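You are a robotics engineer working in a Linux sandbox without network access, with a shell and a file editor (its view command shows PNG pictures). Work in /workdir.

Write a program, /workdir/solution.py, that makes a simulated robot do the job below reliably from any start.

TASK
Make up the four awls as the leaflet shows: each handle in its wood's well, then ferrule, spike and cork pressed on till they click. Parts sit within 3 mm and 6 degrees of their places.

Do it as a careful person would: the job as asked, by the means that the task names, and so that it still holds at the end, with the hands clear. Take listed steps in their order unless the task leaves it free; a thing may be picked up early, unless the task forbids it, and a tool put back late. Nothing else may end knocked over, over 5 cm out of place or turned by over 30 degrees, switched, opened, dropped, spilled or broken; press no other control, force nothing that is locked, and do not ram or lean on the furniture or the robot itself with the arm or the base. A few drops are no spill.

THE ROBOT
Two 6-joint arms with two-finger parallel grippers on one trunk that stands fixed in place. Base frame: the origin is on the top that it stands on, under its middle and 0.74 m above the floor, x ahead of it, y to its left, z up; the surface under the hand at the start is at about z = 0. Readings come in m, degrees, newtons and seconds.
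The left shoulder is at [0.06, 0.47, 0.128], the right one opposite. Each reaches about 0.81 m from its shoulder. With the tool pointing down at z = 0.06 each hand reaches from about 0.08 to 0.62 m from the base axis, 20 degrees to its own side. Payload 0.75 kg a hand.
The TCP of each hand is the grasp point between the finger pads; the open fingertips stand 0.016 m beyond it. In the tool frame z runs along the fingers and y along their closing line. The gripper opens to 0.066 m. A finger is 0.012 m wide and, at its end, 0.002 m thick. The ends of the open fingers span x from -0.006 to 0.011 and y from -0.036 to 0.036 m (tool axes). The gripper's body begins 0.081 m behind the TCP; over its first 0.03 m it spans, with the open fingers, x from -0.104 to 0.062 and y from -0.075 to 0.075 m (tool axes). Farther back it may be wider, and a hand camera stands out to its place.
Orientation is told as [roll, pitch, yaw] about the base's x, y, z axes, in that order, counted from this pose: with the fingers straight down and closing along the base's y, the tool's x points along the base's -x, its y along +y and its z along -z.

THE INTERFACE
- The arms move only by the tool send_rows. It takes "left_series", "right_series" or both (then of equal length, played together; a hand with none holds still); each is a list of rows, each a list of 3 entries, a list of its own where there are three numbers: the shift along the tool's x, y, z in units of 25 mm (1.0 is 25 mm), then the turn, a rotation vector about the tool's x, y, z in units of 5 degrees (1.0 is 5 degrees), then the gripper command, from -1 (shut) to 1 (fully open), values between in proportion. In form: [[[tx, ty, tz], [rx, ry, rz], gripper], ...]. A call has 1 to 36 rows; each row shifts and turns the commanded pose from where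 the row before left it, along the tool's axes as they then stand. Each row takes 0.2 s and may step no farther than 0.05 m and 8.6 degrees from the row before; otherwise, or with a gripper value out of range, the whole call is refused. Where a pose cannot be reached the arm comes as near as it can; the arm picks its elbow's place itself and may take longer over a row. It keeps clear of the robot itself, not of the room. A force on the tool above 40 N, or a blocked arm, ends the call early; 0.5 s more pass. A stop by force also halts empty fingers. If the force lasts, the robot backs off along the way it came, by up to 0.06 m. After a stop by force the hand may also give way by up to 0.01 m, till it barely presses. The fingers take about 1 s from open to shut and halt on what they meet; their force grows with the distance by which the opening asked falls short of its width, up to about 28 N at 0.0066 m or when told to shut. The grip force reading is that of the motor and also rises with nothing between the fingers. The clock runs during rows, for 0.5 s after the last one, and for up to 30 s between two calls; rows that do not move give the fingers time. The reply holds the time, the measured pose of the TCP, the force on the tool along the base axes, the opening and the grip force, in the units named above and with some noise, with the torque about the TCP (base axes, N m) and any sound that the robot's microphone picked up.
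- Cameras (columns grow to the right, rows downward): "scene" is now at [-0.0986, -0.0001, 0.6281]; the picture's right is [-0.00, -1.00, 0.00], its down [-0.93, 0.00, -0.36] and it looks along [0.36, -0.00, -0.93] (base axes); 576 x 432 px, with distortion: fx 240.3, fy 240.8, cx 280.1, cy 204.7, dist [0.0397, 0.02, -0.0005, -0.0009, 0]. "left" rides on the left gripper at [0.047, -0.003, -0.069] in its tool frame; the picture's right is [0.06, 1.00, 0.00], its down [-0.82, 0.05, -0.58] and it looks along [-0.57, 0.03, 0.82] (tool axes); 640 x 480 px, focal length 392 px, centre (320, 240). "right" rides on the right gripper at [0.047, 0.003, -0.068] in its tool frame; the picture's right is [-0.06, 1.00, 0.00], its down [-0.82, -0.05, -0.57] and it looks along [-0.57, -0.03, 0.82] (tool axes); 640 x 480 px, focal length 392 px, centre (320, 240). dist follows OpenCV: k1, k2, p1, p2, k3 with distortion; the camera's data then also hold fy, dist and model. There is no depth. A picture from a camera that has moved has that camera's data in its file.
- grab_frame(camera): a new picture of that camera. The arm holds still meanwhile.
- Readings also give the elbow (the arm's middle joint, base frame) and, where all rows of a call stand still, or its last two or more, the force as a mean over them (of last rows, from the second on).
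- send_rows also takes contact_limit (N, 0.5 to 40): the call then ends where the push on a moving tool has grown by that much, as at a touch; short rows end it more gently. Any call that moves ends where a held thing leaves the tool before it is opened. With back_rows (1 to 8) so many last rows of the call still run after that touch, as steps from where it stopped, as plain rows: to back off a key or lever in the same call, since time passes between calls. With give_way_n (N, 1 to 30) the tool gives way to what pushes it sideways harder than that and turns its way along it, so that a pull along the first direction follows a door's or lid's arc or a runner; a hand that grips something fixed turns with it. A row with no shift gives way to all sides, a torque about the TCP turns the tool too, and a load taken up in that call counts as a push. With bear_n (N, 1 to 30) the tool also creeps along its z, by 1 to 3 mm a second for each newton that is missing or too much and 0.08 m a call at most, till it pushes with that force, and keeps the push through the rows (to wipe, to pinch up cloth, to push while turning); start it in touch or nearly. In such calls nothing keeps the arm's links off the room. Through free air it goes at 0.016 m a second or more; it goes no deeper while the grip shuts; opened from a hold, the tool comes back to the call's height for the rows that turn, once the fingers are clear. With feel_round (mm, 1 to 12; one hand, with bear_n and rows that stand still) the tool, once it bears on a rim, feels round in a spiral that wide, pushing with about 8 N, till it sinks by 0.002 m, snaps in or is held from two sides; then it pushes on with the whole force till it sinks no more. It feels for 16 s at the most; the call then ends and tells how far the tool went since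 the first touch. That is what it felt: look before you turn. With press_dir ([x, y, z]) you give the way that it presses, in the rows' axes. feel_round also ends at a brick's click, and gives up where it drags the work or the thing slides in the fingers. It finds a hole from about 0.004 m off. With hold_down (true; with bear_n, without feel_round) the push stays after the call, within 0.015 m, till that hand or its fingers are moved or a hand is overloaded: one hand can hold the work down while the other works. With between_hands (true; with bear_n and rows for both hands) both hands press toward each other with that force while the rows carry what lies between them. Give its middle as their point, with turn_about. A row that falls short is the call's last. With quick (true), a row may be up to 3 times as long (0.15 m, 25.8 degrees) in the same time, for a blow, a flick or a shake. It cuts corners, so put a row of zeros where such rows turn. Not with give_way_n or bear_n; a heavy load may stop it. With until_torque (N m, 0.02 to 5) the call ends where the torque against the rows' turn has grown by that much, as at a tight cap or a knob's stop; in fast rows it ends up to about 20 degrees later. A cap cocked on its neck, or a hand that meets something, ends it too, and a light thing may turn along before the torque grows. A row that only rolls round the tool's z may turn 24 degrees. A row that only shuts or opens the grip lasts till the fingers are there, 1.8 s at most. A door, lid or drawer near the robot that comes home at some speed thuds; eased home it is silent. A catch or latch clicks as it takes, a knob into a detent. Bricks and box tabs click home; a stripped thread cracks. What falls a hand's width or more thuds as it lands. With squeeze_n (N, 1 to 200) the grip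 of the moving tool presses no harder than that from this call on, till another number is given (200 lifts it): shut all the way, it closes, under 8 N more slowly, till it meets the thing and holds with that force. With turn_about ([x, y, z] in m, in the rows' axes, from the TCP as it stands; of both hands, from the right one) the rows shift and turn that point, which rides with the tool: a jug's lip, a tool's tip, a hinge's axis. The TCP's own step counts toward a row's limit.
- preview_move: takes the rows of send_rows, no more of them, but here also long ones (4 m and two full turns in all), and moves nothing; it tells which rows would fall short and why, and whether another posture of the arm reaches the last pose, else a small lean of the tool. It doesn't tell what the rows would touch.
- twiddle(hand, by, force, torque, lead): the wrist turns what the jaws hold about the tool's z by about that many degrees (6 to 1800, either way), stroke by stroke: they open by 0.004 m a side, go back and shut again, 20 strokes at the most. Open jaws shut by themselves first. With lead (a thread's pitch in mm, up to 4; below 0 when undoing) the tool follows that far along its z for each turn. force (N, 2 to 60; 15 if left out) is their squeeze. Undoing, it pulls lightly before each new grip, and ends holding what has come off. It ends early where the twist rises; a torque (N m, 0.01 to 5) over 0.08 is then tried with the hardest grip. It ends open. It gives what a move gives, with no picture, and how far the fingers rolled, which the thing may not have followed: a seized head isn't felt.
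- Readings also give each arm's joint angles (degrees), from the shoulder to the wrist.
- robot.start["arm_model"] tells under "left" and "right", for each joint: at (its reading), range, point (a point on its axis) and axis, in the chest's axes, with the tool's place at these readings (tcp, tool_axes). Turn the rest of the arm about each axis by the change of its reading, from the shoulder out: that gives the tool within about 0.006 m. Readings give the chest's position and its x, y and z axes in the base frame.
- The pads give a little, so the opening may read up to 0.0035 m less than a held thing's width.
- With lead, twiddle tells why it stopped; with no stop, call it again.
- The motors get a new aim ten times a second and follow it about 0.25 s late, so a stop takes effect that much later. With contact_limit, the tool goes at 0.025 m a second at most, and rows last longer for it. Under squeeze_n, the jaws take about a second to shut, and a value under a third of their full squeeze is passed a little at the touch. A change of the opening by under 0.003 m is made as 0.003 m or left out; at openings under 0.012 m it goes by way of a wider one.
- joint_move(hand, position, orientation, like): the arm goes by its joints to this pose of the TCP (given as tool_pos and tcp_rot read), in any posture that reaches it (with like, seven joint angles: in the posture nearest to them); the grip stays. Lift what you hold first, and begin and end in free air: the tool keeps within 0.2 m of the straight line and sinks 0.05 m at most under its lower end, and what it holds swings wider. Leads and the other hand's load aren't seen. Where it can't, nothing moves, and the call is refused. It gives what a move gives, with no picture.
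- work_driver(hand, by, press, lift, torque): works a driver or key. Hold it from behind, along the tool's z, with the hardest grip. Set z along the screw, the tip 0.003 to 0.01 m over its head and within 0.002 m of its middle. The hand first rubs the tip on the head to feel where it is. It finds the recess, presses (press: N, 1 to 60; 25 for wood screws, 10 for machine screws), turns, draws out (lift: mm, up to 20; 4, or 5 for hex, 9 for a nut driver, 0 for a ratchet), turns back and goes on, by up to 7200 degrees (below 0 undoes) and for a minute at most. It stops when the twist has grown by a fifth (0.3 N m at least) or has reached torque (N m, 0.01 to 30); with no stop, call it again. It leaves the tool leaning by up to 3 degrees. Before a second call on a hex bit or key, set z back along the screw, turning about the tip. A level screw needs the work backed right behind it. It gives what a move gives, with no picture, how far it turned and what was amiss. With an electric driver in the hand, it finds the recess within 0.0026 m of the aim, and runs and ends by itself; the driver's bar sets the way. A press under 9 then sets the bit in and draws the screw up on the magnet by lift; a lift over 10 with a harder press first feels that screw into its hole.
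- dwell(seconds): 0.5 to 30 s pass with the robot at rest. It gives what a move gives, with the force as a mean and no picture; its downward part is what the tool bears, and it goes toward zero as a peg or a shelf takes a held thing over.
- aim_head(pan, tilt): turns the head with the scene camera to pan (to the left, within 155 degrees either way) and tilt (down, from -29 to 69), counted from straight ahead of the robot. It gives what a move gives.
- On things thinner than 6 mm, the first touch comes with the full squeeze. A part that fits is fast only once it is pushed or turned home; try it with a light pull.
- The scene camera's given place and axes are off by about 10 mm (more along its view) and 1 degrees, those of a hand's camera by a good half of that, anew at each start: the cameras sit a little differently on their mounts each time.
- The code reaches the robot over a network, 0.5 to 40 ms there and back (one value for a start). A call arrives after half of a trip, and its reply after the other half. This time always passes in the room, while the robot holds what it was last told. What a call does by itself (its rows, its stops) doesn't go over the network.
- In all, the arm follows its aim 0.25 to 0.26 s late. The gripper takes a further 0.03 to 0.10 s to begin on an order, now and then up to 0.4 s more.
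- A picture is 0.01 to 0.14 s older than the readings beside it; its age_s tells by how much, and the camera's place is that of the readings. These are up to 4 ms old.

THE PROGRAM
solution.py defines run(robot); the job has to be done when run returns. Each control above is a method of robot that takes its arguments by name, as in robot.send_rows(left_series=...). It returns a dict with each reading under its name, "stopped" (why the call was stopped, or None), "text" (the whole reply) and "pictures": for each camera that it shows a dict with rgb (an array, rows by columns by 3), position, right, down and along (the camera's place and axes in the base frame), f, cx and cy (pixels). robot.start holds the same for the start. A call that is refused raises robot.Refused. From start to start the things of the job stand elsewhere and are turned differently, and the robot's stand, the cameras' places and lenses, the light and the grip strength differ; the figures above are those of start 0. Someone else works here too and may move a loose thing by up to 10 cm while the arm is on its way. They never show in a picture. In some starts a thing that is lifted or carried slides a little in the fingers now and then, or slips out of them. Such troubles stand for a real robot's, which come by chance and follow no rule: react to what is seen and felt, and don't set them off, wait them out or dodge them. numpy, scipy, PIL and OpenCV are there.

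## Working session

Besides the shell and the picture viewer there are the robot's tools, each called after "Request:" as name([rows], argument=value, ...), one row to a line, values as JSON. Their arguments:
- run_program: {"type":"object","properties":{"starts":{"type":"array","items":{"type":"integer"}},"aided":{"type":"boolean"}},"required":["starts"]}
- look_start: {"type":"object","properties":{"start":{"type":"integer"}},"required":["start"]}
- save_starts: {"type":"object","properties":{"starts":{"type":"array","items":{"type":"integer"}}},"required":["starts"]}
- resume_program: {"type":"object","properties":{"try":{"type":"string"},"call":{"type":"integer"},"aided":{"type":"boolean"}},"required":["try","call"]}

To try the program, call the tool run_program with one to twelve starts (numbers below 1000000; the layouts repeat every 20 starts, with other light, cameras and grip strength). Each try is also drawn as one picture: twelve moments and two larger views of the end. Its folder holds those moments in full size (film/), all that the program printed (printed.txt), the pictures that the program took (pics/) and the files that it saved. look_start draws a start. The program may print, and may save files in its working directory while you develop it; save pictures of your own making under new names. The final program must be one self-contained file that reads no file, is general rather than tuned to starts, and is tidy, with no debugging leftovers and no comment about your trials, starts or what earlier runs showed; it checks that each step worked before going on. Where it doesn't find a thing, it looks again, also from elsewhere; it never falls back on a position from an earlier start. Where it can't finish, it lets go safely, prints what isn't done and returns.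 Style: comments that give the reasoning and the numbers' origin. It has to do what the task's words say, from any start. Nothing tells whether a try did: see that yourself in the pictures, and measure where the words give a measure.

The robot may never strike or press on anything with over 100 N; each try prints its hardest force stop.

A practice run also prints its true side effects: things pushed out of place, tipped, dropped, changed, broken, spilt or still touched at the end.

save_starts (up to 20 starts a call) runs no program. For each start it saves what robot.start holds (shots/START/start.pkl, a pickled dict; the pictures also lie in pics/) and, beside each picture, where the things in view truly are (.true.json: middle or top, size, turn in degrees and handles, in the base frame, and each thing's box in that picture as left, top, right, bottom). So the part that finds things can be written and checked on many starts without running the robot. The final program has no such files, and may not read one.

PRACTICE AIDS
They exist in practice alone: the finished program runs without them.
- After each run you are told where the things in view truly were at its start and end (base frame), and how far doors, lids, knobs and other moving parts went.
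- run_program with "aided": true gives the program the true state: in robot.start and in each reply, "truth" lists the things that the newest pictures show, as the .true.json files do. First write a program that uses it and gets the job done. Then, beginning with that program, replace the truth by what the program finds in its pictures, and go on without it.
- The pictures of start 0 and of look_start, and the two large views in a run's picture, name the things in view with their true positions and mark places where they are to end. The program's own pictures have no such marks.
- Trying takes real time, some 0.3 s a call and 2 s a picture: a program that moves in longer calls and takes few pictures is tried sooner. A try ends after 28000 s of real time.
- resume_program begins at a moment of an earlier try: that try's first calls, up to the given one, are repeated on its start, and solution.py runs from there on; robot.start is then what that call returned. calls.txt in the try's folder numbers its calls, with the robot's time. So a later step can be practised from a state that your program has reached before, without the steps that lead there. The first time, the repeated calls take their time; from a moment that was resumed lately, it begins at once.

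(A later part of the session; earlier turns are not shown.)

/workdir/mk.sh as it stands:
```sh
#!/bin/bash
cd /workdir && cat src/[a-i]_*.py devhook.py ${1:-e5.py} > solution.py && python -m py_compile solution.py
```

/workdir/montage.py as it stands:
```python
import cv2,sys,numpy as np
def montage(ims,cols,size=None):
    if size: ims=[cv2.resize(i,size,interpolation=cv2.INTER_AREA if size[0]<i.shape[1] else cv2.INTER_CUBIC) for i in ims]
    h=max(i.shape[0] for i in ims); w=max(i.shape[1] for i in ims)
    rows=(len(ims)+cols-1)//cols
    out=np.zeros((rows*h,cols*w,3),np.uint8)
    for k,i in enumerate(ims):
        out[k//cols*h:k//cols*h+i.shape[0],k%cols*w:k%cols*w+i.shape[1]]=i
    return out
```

Request:
run_program(starts=[100,101,102,103,104,105,106,107,108,109,110,111], aided=false)

```text
start 100: the program ran to its end; ended at 1548 s after 811 calls; force stops 0; side effects: none; picture: runs/043_start100/film.png
truly, at the start (base frame, m): blackwood handle middle [0.153, 0.104, 0.04], turned 146.0 degrees; boxwood handle middle [0.339, 0.286, 0.04], turned 69.0 degrees; padauk handle middle [0.1, 0.201, 0.04], turned -155.0 degrees; purpleheart handle middle [0.224, 0.299, 0.04], turned 80.0 degrees; brass ferrule middle [0.456, 0.331, 0.007], turned -29.0 degrees; steel spike middle [0.394, -0.154, 0.052], turned 87.0 degrees; cork guard middle [0.25, -0.162, 0.008], turned -45.0 degrees; brass ferrule middle [0.187, 0.167, 0.007], turned -120.0 degrees; steel spike middle [0.392, -0.194, 0.052], turned 87.0 degrees; cork guard middle [0.386, -0.344, 0.008], turned 2.0 degrees; brass ferrule middle [0.223, 0.214, 0.007], turned -41.0 degrees; steel spike middle [0.391, -0.234, 0.052], turned 87.0 degrees; cork guard middle [0.088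, -0.09, 0.008], turned -7.0 degrees; brass ferrule middle [0.253, -0.239, 0.007], turned 32.0 degrees; steel spike middle [0.389, -0.274, 0.052], turned 87.0 degrees; cork guard middle [0.187, 0.014, 0.008], turned 167.0 degrees
truly, at the end (base frame, m): blackwood handle middle [0.318, 0.136, 0.05], turned -145.0 degrees; boxwood handle middle [0.318, 0.072, 0.05], turned 41.0 degrees; padauk handle middle [0.318, 0.008, 0.05], turned -77.0 degrees; purpleheart handle middle [0.318, -0.056, 0.05], turned 68.0 degrees; brass ferrule middle [0.318, 0.008, 0.083], turned -15.0 degrees; steel spike middle [0.318, -0.056, 0.112], turned 111.0 degrees; cork guard middle [0.318, -0.056, 0.153], turned -41.0 degrees; brass ferrule middle [0.318, 0.136, 0.083], turned -98.0 degrees; steel spike middle [0.318, 0.008, 0.112], turned 79.0 degrees; cork guard middle [0.318, 0.136, 0.153], turned -73.0 degrees; brass ferrule middle [0.318, 0.072, 0.083], turned -27.0 degrees; steel spike middle [0.318, 0.072, 0.112], turned 105.0 degrees; cork guard middle [0.318, 0.072, 0.153], turned -71.0 degrees; brass ferrule middle [0.318, -0.056, 0.083], turned 41.0 degrees; steel spike middle [0.318, 0.136, 0.112], turned 86.0 degrees; cork guard middle [0.318, 0.008, 0.153], turned 162.0 degrees
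Setback: the cork was not seen
All four awls are made up.

start 101: the program ran to its end; ended at 1458 s after 785 calls; force stops 0; side effects: none; picture: runs/043_start101/film.png
truly, at the start (base frame, m): blackwood handle middle [0.303, 0.178, 0.04], turned 8.0 degrees; boxwood handle middle [0.272, 0.427, 0.04], turned 12.0 degrees; padauk handle middle [0.345, 0.424, 0.04], turned -37.0 degrees; purpleheart handle middle [0.249, 0.162, 0.04], turned -71.0 degrees; brass ferrule middle [0.198, 0.368, 0.007], turned 109.0 degrees; steel spike middle [0.504, -0.147, 0.052], turned 105.0 degrees; cork guard middle [0.179, -0.186, 0.008], turned 81.0 degrees; brass ferrule middle [0.21, 0.243, 0.007], turned -88.0 degrees; steel spike middle [0.515, -0.186, 0.052], turned 105.0 degrees; cork guard middle [0.233, -0.265, 0.008], turned -30.0 degrees; brass ferrule middle [0.407, 0.339, 0.007], turned -90.0 degrees; steel spike middle [0.525, -0.224, 0.052], turned 105.0 degrees; cork guard middle [0.35, -0.106, 0.008], turned -110.0 degrees; brass ferrule middle [0.177, 0.284, 0.007], turned -147.0 degrees; steel spike middle [0.536, -0.263, 0.052], turned 105.0 degrees; cork guard middle [0.274, -0.109, 0.008], turned -7.0 degrees
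truly, at the end (base frame, m): blackwood handle middle [0.368, 0.186, 0.05], turned 12.0 degrees; boxwood handle middle [0.368, 0.122, 0.05], turned -22.0 degrees; padauk handle middle [0.368, 0.058, 0.05], turned -80.0 degrees; purpleheart handle middle [0.368, -0.006, 0.05], turned -64.0 degrees; brass ferrule middle [0.368, 0.186, 0.083], turned 97.0 degrees; steel spike middle [0.368, 0.186, 0.112], turned 179.0 degrees; cork guard middle [0.368, 0.122, 0.153], turned -161.0 degrees; brass ferrule middle [0.368, 0.122, 0.083], turned -76.0 degrees; steel spike middle [0.368, -0.006, 0.112], turned 128.0 degrees; cork guard middle [0.368, 0.186, 0.153], turned -109.0 degrees; brass ferrule middle [0.368, -0.006, 0.083], turned -128.0 degrees; steel spike middle [0.368, 0.058, 0.112], turned 112.0 degrees; cork guard middle [0.368, -0.006, 0.153], turned -173.0 degrees; brass ferrule middle [0.368, 0.058, 0.083], turned -148.0 degrees; steel spike middle [0.368, 0.122, 0.112], turned 113.0 degrees; cork guard middle [0.368, 0.058, 0.153], turned -89.0 degrees
All four awls are made up.

start 102: the program ran to its end; ended at 1683 s after 884 calls; force stops 0; side effects: none; picture: runs/043_start102/film.png
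truly, at the start (base frame, m): blackwood handle middle [0.162, 0.32, 0.04], turned -168.0 degrees; boxwood handle middle [0.313, 0.064, 0.04], turned -12.0 degrees; padauk handle middle [0.095, 0.012, 0.04], turned -90.0 degrees; purpleheart handle middle [0.002, 0.2, 0.04], turned -27.0 degrees; brass ferrule middle [0.282, -0.105, 0.007], turned -31.0 degrees; steel spike middle [0.311, -0.225, 0.052], turned 91.0 degrees; cork guard middle [0.32, 0.008, 0.008], turned 112.0 degrees; brass ferrule middle [0.271, 0.216, 0.007], turned -88.0 degrees; steel spike middle [0.312, -0.265, 0.052], turned 91.0 degrees; cork guard middle [0.218, -0.412, 0.008], turned 157.0 degrees; brass ferrule middle [0.09, -0.072, 0.007], turned 120.0 degrees; steel spike middle [0.312, -0.305, 0.052], turned 91.0 degrees; cork guard middle [0.302, -0.167, 0.008], turned -133.0 degrees; brass ferrule middle [0.176, 0.173, 0.007], turned -180.0 degrees; steel spike middle [0.313, -0.345, 0.052], turned 91.0 degrees; cork guard middle [0.238, -0.191, 0.008], turned 171.0 degrees
truly, at the end (base frame, m): blackwood handle middle [0.218, 0.086, 0.05], turned 179.0 degrees; boxwood handle middle [0.218, 0.022, 0.05], turned -2.0 degrees; padauk handle middle [0.218, -0.042, 0.05], turned -62.0 degrees; purpleheart handle middle [0.218, -0.106, 0.05], turned 11.0 degrees; brass ferrule middle [0.218, -0.106, 0.083], turned -138.0 degrees; steel spike middle [0.218, -0.042, 0.112], turned 73.0 degrees; cork guard middle [0.218, 0.086, 0.153], turned 28.0 degrees; brass ferrule middle [0.218, 0.022, 0.083], turned -101.0 degrees; cork guard middle [0.218, -0.106, 0.153], turned -93.0 degrees; brass ferrule middle [0.218, -0.042, 0.083], turned 75.0 degrees; steel spike middle [0.218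, 0.022, 0.112], turned 114.0 degrees; cork guard middle [0.218, 0.022, 0.153], turned -34.0 degrees; brass ferrule middle [0.218, 0.086, 0.083], turned 178.0 degrees; steel spike middle [0.218, 0.086, 0.112], turned 140.0 degrees; cork guard middle [0.218, -0.042, 0.153], turned -22.0 degrees; star knob middle [0.18, -0.62, 0.012], turned 90.0 degrees
Setback: there was no free path
All four awls are made up.

start 103: the program ran to its end; ended at 1525 s after 800 calls; force stops 0; side effects: none; picture: runs/043_start103/film.png
truly, at the start (base frame, m): blackwood handle middle [0.253, 0.304, 0.04], turned -85.0 degrees; boxwood handle middle [0.362, 0.345, 0.04], turned 106.0 degrees; padauk handle middle [0.276, 0.431, 0.04], turned 152.0 degrees; purpleheart handle middle [0.335, 0.027, 0.04], turned -20.0 degrees; brass ferrule middle [0.337, 0.184, 0.007], turned -117.0 degrees; steel spike middle [0.375, -0.125, 0.052], turned 77.0 degrees; cork guard middle [0.238, -0.122, 0.008], turned -145.0 degrees; brass ferrule middle [0.333, 0.425, 0.007], turned 161.0 degrees; steel spike middle [0.366, -0.164, 0.052], turned 77.0 degrees; cork guard middle [0.129, 0.092, 0.008], turned -71.0 degrees; brass ferrule middle [0.147, -0.017, 0.007], turned 58.0 degrees; steel spike middle [0.357, -0.203, 0.052], turned 77.0 degrees; cork guard middle [0.371, -0.066, 0.008], turned -143.0 degrees; brass ferrule middle [0.028, 0.229, 0.007], turned 56.0 degrees; steel spike middle [0.348, -0.242, 0.052], turned 77.0 degrees; cork guard middle [0.179, -0.277, 0.008], turned -81.0 degrees
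truly, at the end (base frame, m): blackwood handle middle [0.268, 0.186, 0.05], turned -90.0 degrees; boxwood handle middle [0.268, 0.122, 0.05], turned 92.0 degrees; padauk handle middle [0.268, 0.059, 0.05], turned 96.0 degrees; purpleheart handle middle [0.268, -0.006, 0.05], turned -33.0 degrees; brass ferrule middle [0.268, 0.059, 0.083], turned -14.0 degrees; steel spike middle [0.268, 0.186, 0.112], turned 59.0 degrees; cork guard middle [0.268, 0.059, 0.153], turned -40.0 degrees; brass ferrule middle [0.268, 0.122, 0.083], turned 110.0 degrees; steel spike middle [0.268, -0.006, 0.112], turned 102.0 degrees; cork guard middle [0.268, 0.122, 0.153], turned -86.0 degrees; brass ferrule middle [0.268, -0.006, 0.083], turned -21.0 degrees; steel spike middle [0.268, 0.059, 0.112], turned 87.0 degrees; cork guard middle [0.268, -0.006, 0.153], turned -35.0 degrees; brass ferrule middle [0.268, 0.186, 0.083], turned -64.0 degrees; steel spike middle [0.268, 0.122, 0.112], turned 75.0 degrees; cork guard middle [0.268, 0.186, 0.153], turned -92.0 degrees
All four awls are made up.

start 104: the program ran to its end; ended at 1494 s after 805 calls; force stops 0; side effects: none; picture: runs/043_start104/film.png
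truly, at the start (base frame, m): blackwood handle middle [0.371, 0.37, 0.04], turned 41.0 degrees; boxwood handle middle [0.172, 0.138, 0.04], turned 85.0 degrees; padauk handle middle [0.015, 0.144, 0.04], turned -132.0 degrees; purpleheart handle middle [0.295, 0.307, 0.04], turned 160.0 degrees; brass ferrule middle [0.377, 0.074, 0.007], turned 132.0 degrees; steel spike middle [0.227, -0.166, 0.052], turned 83.0 degrees; cork guard middle [0.039, -0.21, 0.008], turned -43.0 degrees; brass ferrule middle [0.178, -0.029, 0.007], turned -111.0 degrees; steel spike middle [0.222, -0.205, 0.052], turned 83.0 degrees; cork guard middle [0.282, -0.123, 0.008], turned 177.0 degrees; brass ferrule middle [0.311, 0.367, 0.007], turned -20.0 degrees; steel spike middle [0.217, -0.245, 0.052], turned 83.0 degrees; cork guard middle [0.383, 0.121, 0.008], turned 107.0 degrees; brass ferrule middle [0.135, 0.286, 0.007], turned 88.0 degrees; steel spike middle [0.212, -0.285, 0.052], turned 83.0 degrees; cork guard middle [0.349, -0.043, 0.008], turned 133.0 degrees
truly, at the end (base frame, m): blackwood handle middle [0.268, 0.186, 0.05], turned -14.0 degrees; boxwood handle middle [0.268, 0.122, 0.05], turned 97.0 degrees; padauk handle middle [0.268, 0.058, 0.05], turned -120.0 degrees; purpleheart handle middle [0.268, -0.006, 0.05], turned 130.0 degrees; brass ferrule middle [0.268, 0.186, 0.083], turned 40.0 degrees; cork guard middle [0.268, 0.058, 0.153], turned -42.0 degrees; brass ferrule middle [0.268, -0.006, 0.083], turned 148.0 degrees; steel spike middle [0.268, -0.006, 0.112], turned 82.0 degrees; cork guard middle [0.268, -0.006, 0.153], turned -101.0 degrees; brass ferrule middle [0.268, 0.058, 0.083], turned -62.0 degrees; steel spike middle [0.268, 0.058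, 0.112], turned 86.0 degrees; cork guard middle [0.268, 0.186, 0.153], turned 30.0 degrees; brass ferrule middle [0.268, 0.122, 0.083], turned 96.0 degrees; steel spike middle [0.268, 0.122, 0.112], turned 49.0 degrees; cork guard middle [0.268, 0.122, 0.153], turned 29.0 degrees; star knob middle [0.23, -0.52, 0.012], turned 90.0 degrees
All four awls are made up.

start 105: the program ran to its end; ended at 1521 s after 812 calls; force stops 0; side effects: none; picture: runs/043_start105/film.png
truly, at the start (base frame, m): blackwood handle middle [0.187, 0.273, 0.04], turned -124.0 degrees; boxwood handle middle [0.231, 0.01, 0.04], turned -136.0 degrees; padauk handle middle [0.446, 0.432, 0.04], turned 145.0 degrees; purpleheart handle middle [0.393, 0.293, 0.04], turned -149.0 degrees; brass ferrule middle [0.464, 0.246, 0.007], turned 140.0 degrees; steel spike middle [0.417, -0.28, 0.052], turned 93.0 degrees; cork guard middle [0.11, -0.152, 0.008], turned -109.0 degrees; brass ferrule middle [0.363, 0.225, 0.007], turned -56.0 degrees; steel spike middle [0.419, -0.32, 0.052], turned 93.0 degrees; cork guard middle [0.482, -0.086, 0.008], turned -27.0 degrees; brass ferrule middle [0.278, 0.127, 0.007], turned -18.0 degrees; steel spike middle [0.421, -0.36, 0.052], turned 93.0 degrees; cork guard middle [0.316, -0.2, 0.008], turned 135.0 degrees; brass ferrule middle [0.438, 0.03, 0.007], turned 92.0 degrees; steel spike middle [0.422, -0.4, 0.052], turned 93.0 degrees; cork guard middle [0.263, -0.257, 0.008], turned 74.0 degrees
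truly, at the end (base frame, m): blackwood handle middle [0.368, 0.086, 0.05], turned -117.0 degrees; boxwood handle middle [0.368, 0.022, 0.05], turned -125.0 degrees; padauk handle middle [0.368, -0.042, 0.05], turned 90.0 degrees; purpleheart handle middle [0.368, -0.106, 0.05], turned -144.0 degrees; brass ferrule middle [0.368, -0.042, 0.083], turned 113.0 degrees; steel spike middle [0.368, -0.106, 0.112], turned 110.0 degrees; cork guard middle [0.368, 0.022, 0.153], turned -169.0 degrees; brass ferrule middle [0.368, 0.086, 0.083], turned -58.0 degrees; steel spike middle [0.368, -0.042, 0.112], turned 51.0 degrees; cork guard middle [0.368, 0.086, 0.153], turned 39.0 degrees; brass ferrule middle [0.368, -0.106, 0.083], turned -31.0 degrees; steel spike middle [0.368, 0.022, 0.112], turned 100.0 degrees; cork guard middle [0.368, -0.042, 0.153], turned -97.0 degrees; brass ferrule middle [0.368, 0.022, 0.083], turned 116.0 degrees; steel spike middle [0.368, 0.086, 0.112], turned 111.0 degrees; cork guard middle [0.368, -0.106, 0.153], turned -87.0 degrees
All four awls are made up.

start 106: the program ran to its end; ended at 1708 s after 915 calls; force stops 0; side effects: none; picture: runs/043_start106/film.png
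truly, at the start (base frame, m): blackwood handle middle [0.443, 0.298, 0.04], turned 68.0 degrees; boxwood handle middle [0.36, -0.116, 0.04], turned 103.0 degrees; padauk handle middle [0.085, 0.029, 0.04], turned 83.0 degrees; purpleheart handle middle [0.164, 0.342, 0.04], turned 113.0 degrees; brass ferrule middle [0.182, 0.234, 0.007], turned 158.0 degrees; steel spike middle [0.211, -0.251, 0.052], turned 69.0 degrees; cork guard middle [0.31, 0.034, 0.008], turned 71.0 degrees; brass ferrule middle [0.118, 0.193, 0.007], turned -156.0 degrees; steel spike middle [0.197, -0.288, 0.052], turned 69.0 degrees; cork guard middle [0.174, -0.091, 0.008], turned -62.0 degrees; brass ferrule middle [0.181, 0.167, 0.007], turned 115.0 degrees; steel spike middle [0.183, -0.326, 0.052], turned 69.0 degrees; cork guard middle [0.141, -0.136, 0.008], turned -108.0 degrees; brass ferrule middle [0.351, 0.117, 0.007], turned 46.0 degrees; steel spike middle [0.169, -0.363, 0.052], turned 69.0 degrees; cork guard middle [0.349, -0.174, 0.008], turned -73.0 degrees
truly, at the end (base frame, m): blackwood handle middle [0.268, 0.086, 0.05], turned 30.0 degrees; boxwood handle middle [0.268, 0.022, 0.05], turned 127.0 degrees; padauk handle middle [0.268, -0.042, 0.05], turned 121.0 degrees; purpleheart handle middle [0.268, -0.106, 0.05], turned -129.0 degrees; brass ferrule middle [0.268, 0.022, 0.083], turned 149.0 degrees; steel spike middle [0.268, 0.086, 0.112], turned -150.0 degrees; cork guard middle [0.268, 0.022, 0.153], turned 14.0 degrees; brass ferrule middle [0.268, -0.106, 0.083], turned -100.0 degrees; steel spike middle [0.268, 0.022, 0.112], turned 66.0 degrees; cork guard middle [0.268, -0.042, 0.153], turned -35.0 degrees; brass ferrule middle [0.268, 0.086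, 0.083], turned 128.0 degrees; steel spike middle [0.268, -0.042, 0.112], turned 62.0 degrees; cork guard middle [0.268, 0.086, 0.153], turned -68.0 degrees; brass ferrule middle [0.268, -0.042, 0.083], turned 119.0 degrees; steel spike middle [0.268, -0.106, 0.112], turned 101.0 degrees; cork guard middle [0.268, -0.106, 0.153], turned -70.0 degrees
All four awls are made up.

start 107: the program ran to its end; ended at 1591 s after 851 calls; force stops 0; side effects: none; picture: runs/043_start107/film.png
truly, at the start (base frame, m): blackwood handle middle [0.106, 0.21, 0.04], turned 97.0 degrees; boxwood handle middle [0.232, 0.41, 0.04], turned -36.0 degrees; padauk handle middle [0.358, 0.32, 0.04], turned -109.0 degrees; purpleheart handle middle [0.258, 0.346, 0.04], turned 37.0 degrees; brass ferrule middle [0.182, 0.078, 0.007], turned -108.0 degrees; steel spike middle [0.371, -0.07, 0.052], turned 65.0 degrees; cork guard middle [0.325, -0.313, 0.008], turned 98.0 degrees; brass ferrule middle [0.053, 0.21, 0.007], turned 64.0 degrees; steel spike middle [0.354, -0.106, 0.052], turned 65.0 degrees; cork guard middle [0.282, -0.25, 0.008], turned 30.0 degrees; brass ferrule middle [0.049, 0.064, 0.007], turned 168.0 degrees; steel spike middle [0.337, -0.142, 0.052], turned 65.0 degrees; cork guard middle [0.332, -0.001, 0.008], turned -39.0 degrees; brass ferrule middle [0.391, 0.17, 0.007], turned 4.0 degrees; steel spike middle [0.32, -0.179, 0.052], turned 65.0 degrees; cork guard middle [0.35, -0.242, 0.008], turned -141.0 degrees
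truly, at the end (base frame, m): blackwood handle middle [0.268, 0.236, 0.05], turned 169.0 degrees; boxwood handle middle [0.268, 0.172, 0.05], turned -64.0 degrees; padauk handle middle [0.268, 0.108, 0.05], turned -144.0 degrees; purpleheart handle middle [0.268, 0.044, 0.05], turned 3.0 degrees; brass ferrule middle [0.268, 0.108, 0.083], turned 12.0 degrees; steel spike middle [0.268, 0.236, 0.112], turned 81.0 degrees; cork guard middle [0.268, 0.044, 0.153], turned -70.0 degrees; brass ferrule middle [0.268, 0.172, 0.083], turned 2.0 degrees; steel spike middle [0.268, 0.172, 0.112], turned 102.0 degrees; cork guard middle [0.268, 0.172, 0.153], turned -78.0 degrees; brass ferrule middle [0.268, 0.044, 0.083], turned -146.0 degrees; steel spike middle [0.268, 0.044, 0.112], turned 86.0 degrees; cork guard middle [0.268, 0.236, 0.153], turned 49.0 degrees; brass ferrule middle [0.268, 0.236, 0.083], turned -34.0 degrees; steel spike middle [0.268, 0.108, 0.112], turned 80.0 degrees; cork guard middle [0.268, 0.108, 0.153], turned -95.0 degrees
All four awls are made up.

start 108: the program ran to its end; ended at 1466 s after 773 calls; force stops 0; side effects: none; picture: runs/043_start108/film.png
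truly, at the start (base frame, m): blackwood handle middle [0.212, 0.452, 0.04], turned -88.0 degrees; boxwood handle middle [0.216, 0.185, 0.04], turned 17.0 degrees; padauk handle middle [0.365, 0.143, 0.04], turned 136.0 degrees; purpleheart handle middle [0.311, 0.299, 0.04], turned -81.0 degrees; brass ferrule middle [0.395, 0.067, 0.007], turned 81.0 degrees; steel spike middle [0.384, -0.151, 0.052], turned 110.0 degrees; cork guard middle [0.433, 0.194, 0.008], turned -150.0 degrees; brass ferrule middle [0.051, 0.201, 0.007], turned 23.0 degrees; steel spike middle [0.398, -0.189, 0.052], turned 110.0 degrees; cork guard middle [0.317, -0.094, 0.008], turned 123.0 degrees; brass ferrule middle [0.122, 0.061, 0.007], turned 142.0 degrees; steel spike middle [0.411, -0.226, 0.052], turned 110.0 degrees; cork guard middle [0.19, -0.363, 0.008], turned -10.0 degrees; brass ferrule middle [0.234, 0.132, 0.007], turned -63.0 degrees; steel spike middle [0.424, -0.264, 0.052], turned 110.0 degrees; cork guard middle [0.438, 0.049, 0.008], turned 57.0 degrees
truly, at the end (base frame, m): blackwood handle middle [0.318, 0.186, 0.05], turned -139.0 degrees; boxwood handle middle [0.318, 0.122, 0.05], turned 28.0 degrees; padauk handle middle [0.425, 0.152, 0.015], turned -79.0 degrees; purpleheart handle middle [0.318, -0.006, 0.05], turned -111.0 degrees; brass ferrule middle [0.318, 0.122, 0.083], turned 89.0 degrees; steel spike middle [0.318, 0.186, 0.112], turned 154.0 degrees; cork guard middle [0.433, 0.194, 0.008], turned -150.0 degrees; brass ferrule middle [0.051, 0.201, 0.007], turned 23.0 degrees; steel spike middle [0.396, -0.188, 0.052], turned 109.0 degrees; cork guard middle [0.318, 0.186, 0.153], turned -86.0 degrees; brass ferrule middle [0.318,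 0.186, 0.083], turned 130.0 degrees; steel spike middle [0.318, -0.006, 0.112], turned 61.0 degrees; cork guard middle [0.318, -0.006, 0.153], turned -88.0 degrees; brass ferrule middle [0.318, -0.006, 0.083], turned -111.0 degrees; steel spike middle [0.318, 0.122, 0.112], turned 112.0 degrees; cork guard middle [0.318, 0.122, 0.153], turned 28.0 degrees
Setback: stopped in row 10 (left hand): the held thing left the tool; the commanded pose is now the measured one
Setback: the handle was out of reach
Setback: the handle was out of reach
Setback: the handle was out of reach
Setback: the handle was out of reach
Setback: the handle was out of reach
Setback: the handle was out of reach
Setback: the handle was out of reach
Setback: the handle was out of reach
Setback: the handle was out of reach
Setback: the handle was out of reach
Setback: the handle was out of reach
Setback: the handle was out of reach
Setback: the handle was out of reach
Setback: the handle was out of reach
Setback: the handle was out of reach
Setback: the handle was out of reach
Setback: the handle was out of reach
Setback: the handle was out of reach
Setback: the handle was out of reach
Setback: the handle was out of reach
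Setback: the handle was out of reach
Setback: the handle was out of reach
Setback: the handle was out of reach
Not done: the handle of the padauk awl, the ferrule of the padauk awl, the spike of the padauk awl, the cork of the padauk awl

start 109: the program ran to its end; ended at 1817 s after 976 calls; force stops 0; side effects: none; picture: runs/043_start109/film.png
truly, at the start (base frame, m): blackwood handle middle [0.402, 0.29, 0.04], turned -149.0 degrees; boxwood handle middle [0.153, 0.329, 0.04], turned -172.0 degrees; padauk handle middle [0.245, 0.329, 0.04], turned -123.0 degrees; purpleheart handle middle [0.46, 0.075, 0.04], turned -101.0 degrees; brass ferrule middle [0.46, 0.393, 0.007], turned 6.0 degrees; steel spike middle [0.458, -0.167, 0.052], turned 63.0 degrees; cork guard middle [0.124, -0.199, 0.008], turned 99.0 degrees; brass ferrule middle [0.152, 0.07, 0.007], turned -75.0 degrees; steel spike middle [0.44, -0.203, 0.052], turned 63.0 degrees; cork guard middle [0.559, -0.313, 0.008], turned -30.0 degrees; brass ferrule middle [0.18, 0.114, 0.007], turned 125.0 degrees; steel spike middle [0.422, -0.239, 0.052], turned 63.0 degrees; cork guard middle [0.225, -0.096, 0.008], turned 14.0 degrees; brass ferrule middle [0.436, 0.236, 0.007], turned 69.0 degrees; steel spike middle [0.404, -0.274, 0.052], turned 63.0 degrees; cork guard middle [0.493, -0.009, 0.008], turned 118.0 degrees
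truly, at the end (base frame, m): blackwood handle middle [0.368, 0.186, 0.05], turned -156.0 degrees; boxwood handle middle [0.368, 0.122, 0.05], turned -170.0 degrees; padauk handle middle [0.368, 0.058, 0.05], turned -135.0 degrees; purpleheart handle middle [0.368, -0.006, 0.05], turned -118.0 degrees; brass ferrule middle [0.368, 0.122, 0.083], turned -35.0 degrees; steel spike middle [0.368, 0.186, 0.112], turned -145.0 degrees; cork guard middle [0.368, 0.186, 0.153], turned 53.0 degrees; brass ferrule middle [0.368, -0.006, 0.083], turned 3.0 degrees; steel spike middle [0.368, 0.058, 0.112], turned 41.0 degrees; cork guard middle [0.368, 0.058, 0.153], turned 180.0 degrees; brass ferrule middle [0.368, 0.058, 0.083], turned 156.0 degrees; steel spike middle [0.368, 0.122, 0.112], turned 44.0 degrees; cork guard middle [0.368, -0.006, 0.153], turned -51.0 degrees; brass ferrule middle [0.368, 0.186, 0.083], turned 34.0 degrees; steel spike middle [0.368, -0.006, 0.112], turned 76.0 degrees; cork guard middle [0.368, 0.122, 0.153], turned -152.0 degrees
Setback: the spike did not come to rest in its place
Setback: an awl did not stand upright
While backing off: a pose was beyond the joints' limits
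All four awls are made up.

start 110: the program ran to its end; ended at 1647 s after 864 calls; force stops 0; side effects: none; picture: runs/043_start110/film.png
truly, at the start (base frame, m): blackwood handle middle [0.211, 0.146, 0.04], turned -34.0 degrees; boxwood handle middle [0.349, 0.279, 0.04], turned 2.0 degrees; padauk handle middle [0.212, 0.236, 0.04], turned -86.0 degrees; purpleheart handle middle [0.19, 0.412, 0.04], turned 92.0 degrees; brass ferrule middle [0.381, 0.053, 0.007], turned -94.0 degrees; steel spike middle [0.235, -0.174, 0.052], turned 108.0 degrees; cork guard middle [0.259, -0.041, 0.008], turned -180.0 degrees; brass ferrule middle [0.401, 0.175, 0.007], turned -52.0 degrees; steel spike middle [0.247, -0.212, 0.052], turned 108.0 degrees; cork guard middle [0.42, -0.106, 0.008], turned 21.0 degrees; brass ferrule middle [0.458, 0.383, 0.007], turned 103.0 degrees; steel spike middle [0.259, -0.25, 0.052], turned 108.0 degrees; cork guard middle [0.207, 0.076, 0.008], turned 114.0 degrees; brass ferrule middle [0.367, -0.169, 0.007], turned -86.0 degrees; steel spike middle [0.271, -0.289, 0.052], turned 108.0 degrees; cork guard middle [0.34, -0.34, 0.008], turned -162.0 degrees
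truly, at the end (base frame, m): blackwood handle middle [0.318, 0.186, 0.05], turned -16.0 degrees; boxwood handle middle [0.318, 0.122, 0.05], turned -11.0 degrees; padauk handle middle [0.318, 0.058, 0.05], turned -83.0 degrees; purpleheart handle middle [0.318, -0.006, 0.05], turned -61.0 degrees; brass ferrule middle [0.318, 0.058, 0.083], turned 25.0 degrees; steel spike middle [0.318, 0.186, 0.112], turned 171.0 degrees; cork guard middle [0.318, 0.122, 0.153], turned 27.0 degrees; brass ferrule middle [0.318, 0.186, 0.083], turned 41.0 degrees; steel spike middle [0.318, -0.006, 0.112], turned 109.0 degrees; cork guard middle [0.318, 0.186, 0.153], turned -114.0 degrees; brass ferrule middle [0.318, 0.122, 0.083], turned 67.0 degrees; steel spike middle [0.318, 0.058, 0.112], turned 101.0 degrees; cork guard middle [0.318, 0.058, 0.153], turned 40.0 degrees; brass ferrule middle [0.318, -0.006, 0.083], turned -172.0 degrees; steel spike middle [0.318, 0.122, 0.112], turned 101.0 degrees; cork guard middle [0.318, -0.006, 0.153], turned -48.0 degrees
Setback: the ferrule was not seen
All four awls are made up.

start 111: the program ran to its end; ended at 1502 s after 810 calls; force stops 0; side effects: none; picture: runs/043_start111/film.png
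truly, at the start (base frame, m): blackwood handle middle [0.282, 0.265, 0.04], turned 5.0 degrees; boxwood handle middle [0.442, 0.331, 0.04], turned 98.0 degrees; padauk handle middle [0.189, 0.314, 0.04], turned 84.0 degrees; purpleheart handle middle [0.473, 0.15, 0.04], turned 1.0 degrees; brass ferrule middle [0.277, 0.132, 0.007], turned -159.0 degrees; steel spike middle [0.439, -0.165, 0.052], turned 75.0 degrees; cork guard middle [0.19, 0.069, 0.008], turned -79.0 degrees; brass ferrule middle [0.281, 0.06, 0.007], turned -95.0 degrees; steel spike middle [0.429, -0.204, 0.052], turned 75.0 degrees; cork guard middle [0.351, -0.332, 0.008], turned 118.0 degrees; brass ferrule middle [0.266, 0.441, 0.007], turned 170.0 degrees; steel spike middle [0.418, -0.243, 0.052], turned 75.0 degrees; cork guard middle [0.418, -0.095, 0.008], turned 71.0 degrees; brass ferrule middle [0.44, 0.053, 0.007], turned 105.0 degrees; steel spike middle [0.408, -0.282, 0.052], turned 75.0 degrees; cork guard middle [0.246, -0.021, 0.008], turned 107.0 degrees
truly, at the end (base frame, m): blackwood handle middle [0.368, 0.186, 0.05], turned -46.0 degrees; boxwood handle middle [0.368, 0.122, 0.05], turned 74.0 degrees; padauk handle middle [0.368, 0.058, 0.05], turned 74.0 degrees; purpleheart handle middle [0.368, -0.006, 0.05], turned -24.0 degrees; brass ferrule middle [0.368, 0.186, 0.083], turned 178.0 degrees; steel spike middle [0.368, 0.186, 0.112], turned 172.0 degrees; cork guard middle [0.368, 0.058, 0.153], turned -143.0 degrees; brass ferrule middle [0.368, 0.058, 0.083], turned -130.0 degrees; steel spike middle [0.368, -0.006, 0.112], turned 102.0 degrees; cork guard middle [0.368, -0.006, 0.153], turned -59.0 degrees; brass ferrule middle [0.368, 0.122, 0.083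], turned 130.0 degrees; cork guard middle [0.368, 0.186, 0.153], turned 50.0 degrees; brass ferrule middle [0.368, -0.006, 0.083], turned 162.0 degrees; cork guard middle [0.368, 0.122, 0.153], turned 177.0 degrees; star knob middle [0.33, -0.52, 0.012], turned 90.0 degrees; maple segment middle [0.25, -0.625, 0.011], turned -88.0 degrees
Setback: stopped in row 5 (left hand): the held thing left the tool; the commanded pose is now the measured one
All four awls are made up.
```

View /workdir/runs/043_start108/film.png

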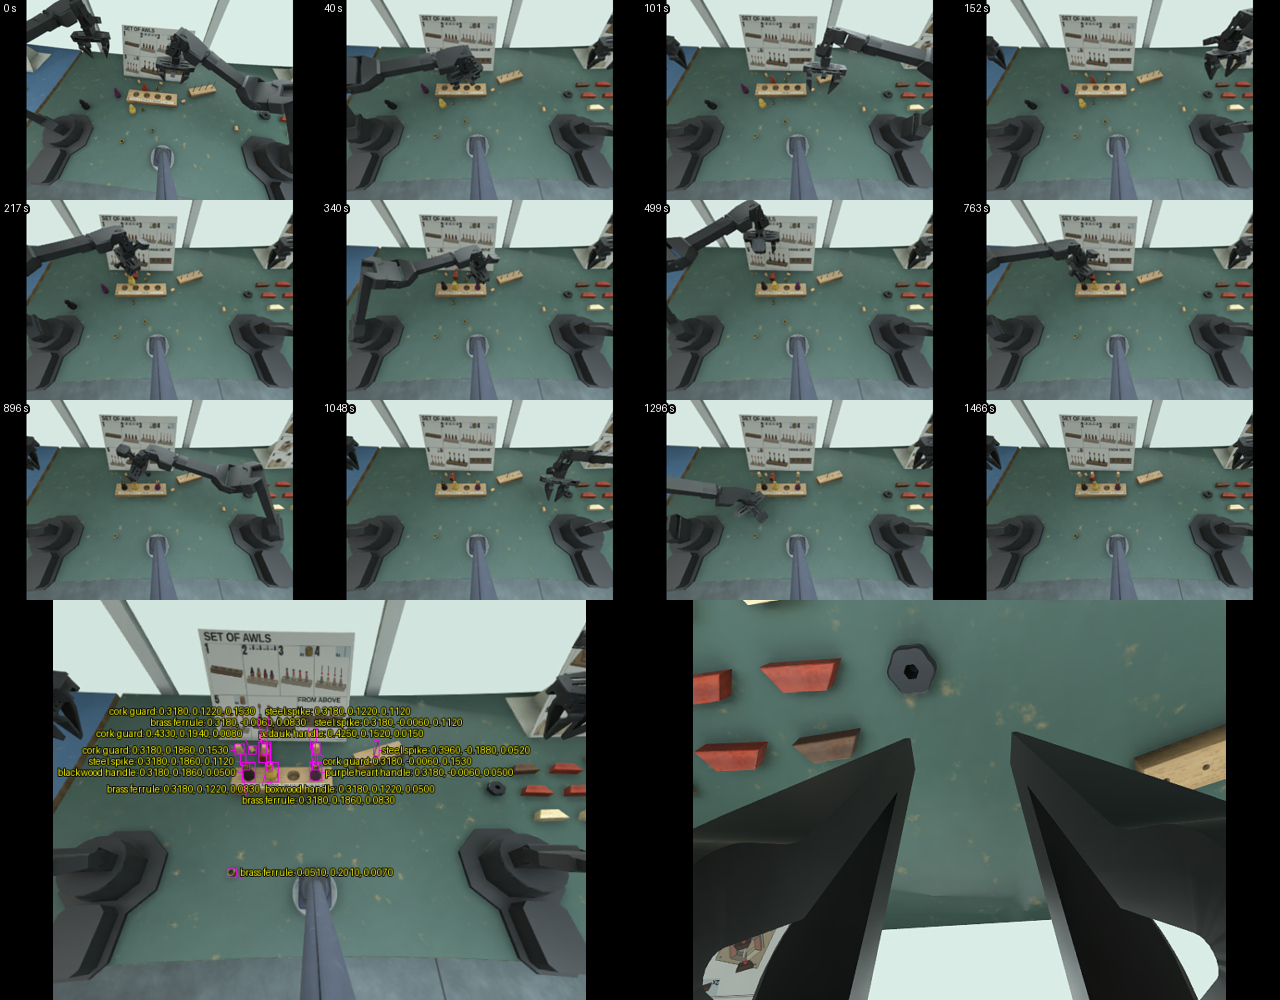

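```bash
cd /workdir && sed -n 60,200p devhook.py && cat dev.py && ls runs/043_start108 && ls runs/043_start108/pics | wc -l
```

```text
                self.log[n] = (name, kw, small)
            self.n = n
            if name != 'grab_frame': self.last = rep
            elif rep.get('truth'): self.truth = rep['truth']
            if rep.get('stopped') or rep.get('heard'): note('!!', rep.get('stopped'), rep.get('heard'))
            return rep
        return call
_picture, _advance, _recover = Arm.picture, Job.advance, Job.recover
def _pic(self):
    p = _picture(self); self.robot.pending = (self.robot.n, self, p); DEV['pic'] = p; DEV['arm'] = self; return p
def _adv(self, kind, early=False):
    self.robot.check(); return _advance(self, kind, early)
def _rec(self):
    DEV['setbacks'] = DEV.get('setbacks', 0) + 1
    if DEV['setbacks'] > DEV.get('most', 8): raise Abort('too many setbacks')
    return _recover(self)
Arm.picture, Job.advance, Job.recover = _pic, _adv, _rec
def dev_run(robot, body, state=None, n=0):
    robot = Logged(robot, n=n); t0 = time.time(); c0 = time.process_time()
    job = robot.job = thaw(state, robot) if state else Job(robot)
    try: body(job)
    except (Exception, Abort): traceback.print_exc(file=sys.stdout)
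    finally:
        robot.flush(); robot.check(); pickle.dump(robot.checks, open('checks.pkl', 'wb')); pickle.dump(robot.log, open('log.pkl', 'wb'))
        print('spent %.0f of %.0f s, cpu %.0f, calls %d, t %.0f' % (robot.spent, time.time() - t0, time.process_time() - c0, robot.n, robot.last['t'])); print(' ' * 2700)
import pickle, glob, json, sys, time
from montage import *
exec(''.join(open(f).read() for f in sorted(glob.glob('/workdir/src/[a-y]_*.py'))))
exec(open('/workdir/devhook.py').read())
np.set_printoptions(precision=2, suppress=True, linewidth=190, floatmode='fixed')
TW=np.array([1e3,1e3,1e3,57.3,57.3,57.3])
def overlay(pic,bodies,blockers,crop=None,zoom=1,gain=1.0,flip=True):
    im=np.clip(pic.rgb[:,:,::-1]*gain,0,255).astype('u1'); o=np.zeros(2)
    if crop is not None:
        (u,v),h=crop; u=int(np.clip(u,h,pic.size[0]-h)); v=int(np.clip(v,h,pic.size[1]-h)); im=im[v-h:v+h,u-h:u+h]; o=np.array([u-h,v-h])
    im=cv2.resize(im,None,fx=zoom,fy=zoom,interpolation=cv2.INTER_CUBIC)
    for b,col in zip(bodies,[(0,0,255),(0,255,0),(255,0,255),(255,255,0),(0,255,255)]*9):
        for u in pic.outline(b,blockers)[1]: cv2.circle(im,tuple(int(round(a)) for a in (u-o+.5)*zoom-.5),1 if zoom>2 else 0,col,-1)
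    return im[::-1,::-1].copy() if flip else im
def logpic(e):
    hand=Body(finger_shape(e['opening']),e['hand']); cam=Body(None,e['cam'],hand); return Picture(e['shot'],cam),hand
def section(pic,T,half,z0,z1,res=8,gain=1.0):
    z=T[:3,2]; x=unit(np.cross(z,pic.eye-T[:3,3]))
    u,v=np.meshgrid(np.arange(-half*res,half*res+1)/res,np.arange(z1*res,z0*res-1,-1)/res)
    P=T[:3,3]+u[...,None]*MM*x+v[...,None]*MM*z; px=pic.project(P)[0].astype('f4')
    return np.clip(cv2.remap(pic.rgb,px[...,0],px[...,1],cv2.INTER_CUBIC)[:,:,::-1]*gain,0,255).astype('u1')
def hcat(ims):
    h=max(i.shape[0] for i in ims); return np.hstack([np.pad(i,((0,h-i.shape[0]),(0,4),(0,0))) for i in ims])
def sets():
    return {int(f.split('start')[1].split('/')[0]):pickle.load(open(f,'rb')) for f in sorted(glob.glob('/workdir/runs/02[01]*/pics.pkl'))}
KN={k.name:k for k in (HANDLES,FERRULES,SPIKES,CORKS,HOLDER)}
def rundir(d): return d if '/' in d else '/workdir/runs/'+d
def load(d,n=None,log=False):
    """job at the last checkpoint at or before call n; with log, it can replay on"""
    d=rundir(d); ck=pickle.load(open(d+'/checks.pkl','rb')); k=max(x for x in ck if n is None or x<=n)
    class Start: start={}
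    r=Logged(None,pickle.load(open(d+'/log.pkl','rb')),k) if log else Logged(Start,n=k)
    job=r.job=thaw(ck[k],r); return job
def replay(d,n):
    """the job just after it has dealt with call n"""
    job=load(d,n,True); job.robot.stop_at=n+1; DEV['most']=99
    try: job.work()
    except Abort as e: print('stopped',e)
    return job
def shot(job,log,n):
    """puts the job's arm in the state of picture n of a log, and returns arm and picture"""
    name,kw,rep=log[n]; arm=job.bench.arms[kw['camera']=='right']
    for a in job.bench.arms: a.take(log[max(k for k in log if k<n and 'left_opening' in log[k][2])][2]); a.correct(None)
    class R:
        pending=None; 
        def grab_frame(self,camera):
            r=dict(rep); r['pictures']={k:dict(s,rgb=cv2.imdecode(np.frombuffer(s['rgb'],'u1'),1) if isinstance(s['rgb'],bytes) else s['rgb']) for k,s in rep['pictures'].items()}; return r
    R.n=n; old=arm.robot; arm.robot=R(); pic=arm.picture(); arm.robot=old
    job.bench.calibration.update(arm,pic,job.bench.blockers(arm)); return arm,pic
def getlog(d): return pickle.load(open(rundir(d)+'/log.pkl','rb'))
def frames(log,first=0): return [n for n in log if n>=first and log[n][0]=='grab_frame' and log[n][1]['camera']!='scene']
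Bench.missed=set(); Part.wedged=False; Bench.labels=property(lambda s: Body(LABELS,np.eye(4),s.rack), lambda s,v: None)
Bench.leaflet_fits=[]; Planner.margin=0; Part.drags=0
calls.txt
film
film.png
pics
printed.txt
solution.py
342
```

```bash
cd /workdir && grep -n "left the tool" runs/043_start108/calls.txt | cut -c1-200; sed -n 1,3p runs/043_start108/calls.txt | cut -c1-200; awk '$0 ~ /grab_frame/' runs/043_start108/calls.txt | sed -n 25,60p | cut -c1-100; ls runs/043_start108/pics | sed -n 60,100p | tr '\n' ' '; cat montage.py; cat pv.py
```

```text
1 2.2 s send_rows
2 3.0 s joint_move
3 6.3 s send_rows
85 153.1 s grab_frame
89 162.0 s grab_frame
91 166.7 s grab_frame
104 190.9 s grab_frame
107 198.4 s grab_frame
109 202.3 s grab_frame
115 212.8 s grab_frame
118 217.5 s grab_frame
120 220.3 s grab_frame
124 227.5 s grab_frame
132 242.1 s grab_frame
135 248.8 s grab_frame
137 253.2 s grab_frame
142 261.1 s grab_frame
145 267.9 s grab_frame
147 270.6 s grab_frame
151 277.8 s grab_frame
160 294.9 s grab_frame
163 299.4 s grab_frame
165 303.7 s grab_frame
172 316.3 s grab_frame
175 323.3 s grab_frame
177 326.2 s grab_frame
180 330.9 s grab_frame
189 348.1 s grab_frame
192 357.9 s grab_frame
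194 364.2 s grab_frame
200 374.9 s grab_frame
204 390.4 s grab_frame
206 395.1 s grab_frame
212 405.9 s grab_frame
215 412.9 s grab_frame
217 418.1 s grab_frame
223 428.9 s grab_frame
227 442.7 s grab_frame
229 450.1 s grab_frame
111_left.png 127_left.json 127_left.png 130_left.json 130_left.png 133_left.json 133_left.png 139_left.json 139_left.png 143_left.json 143_left.png 145_left.json 145_left.png 149_left.json 149_left.png 159_left.json 159_left.png 162_left.json 162_left.png 164_left.json 164_left.png 170_left.json 170_left.png 173_left.json 173_left.png 176_left.json 176_left.png 180_left.json 180_left.png 190_left.json 190_left.png 193_left.json 193_left.png 196_left.json 196_left.png 203_left.json 203_left.png 207_left.json 207_left.png 209_left.json 209_left.png import cv2,sys,numpy as np
def montage(ims,cols,size=None):
    if size: ims=[cv2.resize(i,size,interpolation=cv2.INTER_AREA if size[0]<i.shape[1] else cv2.INTER_CUBIC) for i in ims]
    h=max(i.shape[0] for i in ims); w=max(i.shape[1] for i in ims)
    rows=(len(ims)+cols-1)//cols
    out=np.zeros((rows*h,cols*w,3),np.uint8)
    for k,i in enumerate(ims):
        out[k//cols*h:k//cols*h+i.shape[0],k%cols*w:k%cols*w+i.shape[1]]=i
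    return out
import sys,glob,cv2,numpy as np
from montage import *
run=sys.argv[1]; ims=[]; have=sorted(int(f[-8:-4]) for f in glob.glob('/workdir/runs/%s/o[0-9]*.png'%run))
for n in sys.argv[2:]:
    k=max(h for h in have if h<=int(n)); im=cv2.imread('/workdir/runs/%s/o%04d.png'%(run,k)); cv2.putText(im,'[%d]'%k,(5,20),0,0.6,(0,0,255),2); ims.append(im)
cv2.imwrite('v/m.png',montage(ims,min(3 if len(ims)>4 else 2,len(ims))))
```

```bash
cd /workdir && cp final_copy.py old/final_1400.py && ./mk.sh && python - <<'EOF'
import cv2
from montage import *
ims=[cv2.imread('runs/043_start108/pics/%03d_left.png'%n)[::-1,::-1] for n in (127,130,133,139,143,145)]
cv2.imwrite('v/m.png',montage(ims,3,(480,360)))
EOF
```

```text
(no output)
```

Request:
run_program(starts=[108,109], aided=true)

```text
start 108: the program ran to its end; ended at 1551 s after 840 calls; force stops 0; side effects: none; picture: runs/044_start108/film.png
truly, at the start (base frame, m): blackwood handle middle [0.212, 0.452, 0.04], turned -88.0 degrees; boxwood handle middle [0.216, 0.185, 0.04], turned 17.0 degrees; padauk handle middle [0.365, 0.143, 0.04], turned 136.0 degrees; purpleheart handle middle [0.311, 0.299, 0.04], turned -81.0 degrees; brass ferrule middle [0.395, 0.067, 0.007], turned 81.0 degrees; steel spike middle [0.384, -0.151, 0.052], turned 110.0 degrees; cork guard middle [0.433, 0.194, 0.008], turned -150.0 degrees; brass ferrule middle [0.051, 0.201, 0.007], turned 23.0 degrees; steel spike middle [0.398, -0.189, 0.052], turned 110.0 degrees; cork guard middle [0.317, -0.094, 0.008], turned 123.0 degrees; brass ferrule middle [0.122, 0.061, 0.007], turned 142.0 degrees; steel spike middle [0.411, -0.226, 0.052], turned 110.0 degrees; cork guard middle [0.19, -0.363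, 0.008], turned -10.0 degrees; brass ferrule middle [0.234, 0.132, 0.007], turned -63.0 degrees; steel spike middle [0.424, -0.264, 0.052], turned 110.0 degrees; cork guard middle [0.438, 0.049, 0.008], turned 57.0 degrees
truly, at the end (base frame, m): blackwood handle middle [0.318, 0.186, 0.05], turned -126.0 degrees; boxwood handle middle [0.318, 0.122, 0.05], turned 30.0 degrees; padauk handle middle [0.318, 0.058, 0.05], turned 129.0 degrees; purpleheart handle middle [0.318, -0.006, 0.05], turned -107.0 degrees; brass ferrule middle [0.318, 0.058, 0.083], turned -173.0 degrees; steel spike middle [0.318, 0.186, 0.112], turned 154.0 degrees; cork guard middle [0.318, 0.122, 0.153], turned 28.0 degrees; brass ferrule middle [0.318, 0.122, 0.083], turned 28.0 degrees; steel spike middle [0.318, -0.006, 0.112], turned 132.0 degrees; cork guard middle [0.318, -0.006, 0.153], turned -47.0 degrees; brass ferrule middle [0.318, 0.186, 0.083], turned 128.0 degrees; steel spike middle [0.318, 0.058, 0.112], turned 102.0 degrees; cork guard middle [0.318, 0.058, 0.153], turned -90.0 degrees; brass ferrule middle [0.318, -0.006, 0.083], turned -110.0 degrees; steel spike middle [0.318, 0.122, 0.112], turned 110.0 degrees; cork guard middle [0.318, 0.186, 0.153], turned 40.0 degrees

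start 109: the program ran to its end; ended at 1604 s after 859 calls; force stops 0; side effects: none; picture: runs/044_start109/film.png
truly, at the start (base frame, m): blackwood handle middle [0.402, 0.29, 0.04], turned -149.0 degrees; boxwood handle middle [0.153, 0.329, 0.04], turned -172.0 degrees; padauk handle middle [0.245, 0.329, 0.04], turned -123.0 degrees; purpleheart handle middle [0.46, 0.075, 0.04], turned -101.0 degrees; brass ferrule middle [0.46, 0.393, 0.007], turned 6.0 degrees; steel spike middle [0.458, -0.167, 0.052], turned 63.0 degrees; cork guard middle [0.124, -0.199, 0.008], turned 99.0 degrees; brass ferrule middle [0.152, 0.07, 0.007], turned -75.0 degrees; steel spike middle [0.44, -0.203, 0.052], turned 63.0 degrees; cork guard middle [0.559, -0.313, 0.008], turned -30.0 degrees; brass ferrule middle [0.18, 0.114, 0.007], turned 125.0 degrees; steel spike middle [0.422, -0.239, 0.052], turned 63.0 degrees; cork guard middle [0.225, -0.096, 0.008], turned 14.0 degrees; brass ferrule middle [0.436, 0.236, 0.007], turned 69.0 degrees; steel spike middle [0.404, -0.274, 0.052], turned 63.0 degrees; cork guard middle [0.493, -0.009, 0.008], turned 118.0 degrees
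truly, at the end (base frame, m): blackwood handle middle [0.368, 0.186, 0.05], turned -160.0 degrees; boxwood handle middle [0.368, 0.122, 0.05], turned -171.0 degrees; padauk handle middle [0.368, 0.058, 0.05], turned -136.0 degrees; purpleheart handle middle [0.368, -0.006, 0.05], turned -121.0 degrees; brass ferrule middle [0.368, 0.058, 0.083], turned -33.0 degrees; steel spike middle [0.368, 0.186, 0.112], turned 159.0 degrees; cork guard middle [0.368, 0.186, 0.153], turned 51.0 degrees; brass ferrule middle [0.368, -0.006, 0.083], turned 7.0 degrees; steel spike middle [0.368, -0.006, 0.112], turned 88.0 degrees; cork guard middle [0.368, -0.006, 0.153], turned -63.0 degrees; brass ferrule middle [0.368, 0.122, 0.083], turned 157.0 degrees; steel spike middle [0.368, 0.058, 0.112], turned 89.0 degrees; cork guard middle [0.368, 0.058, 0.153], turned -153.0 degrees; brass ferrule middle [0.368, 0.186, 0.083], turned 27.0 degrees; steel spike middle [0.368, 0.122, 0.112], turned 55.0 degrees; cork guard middle [0.368, 0.122, 0.153], turned -149.0 degrees
```

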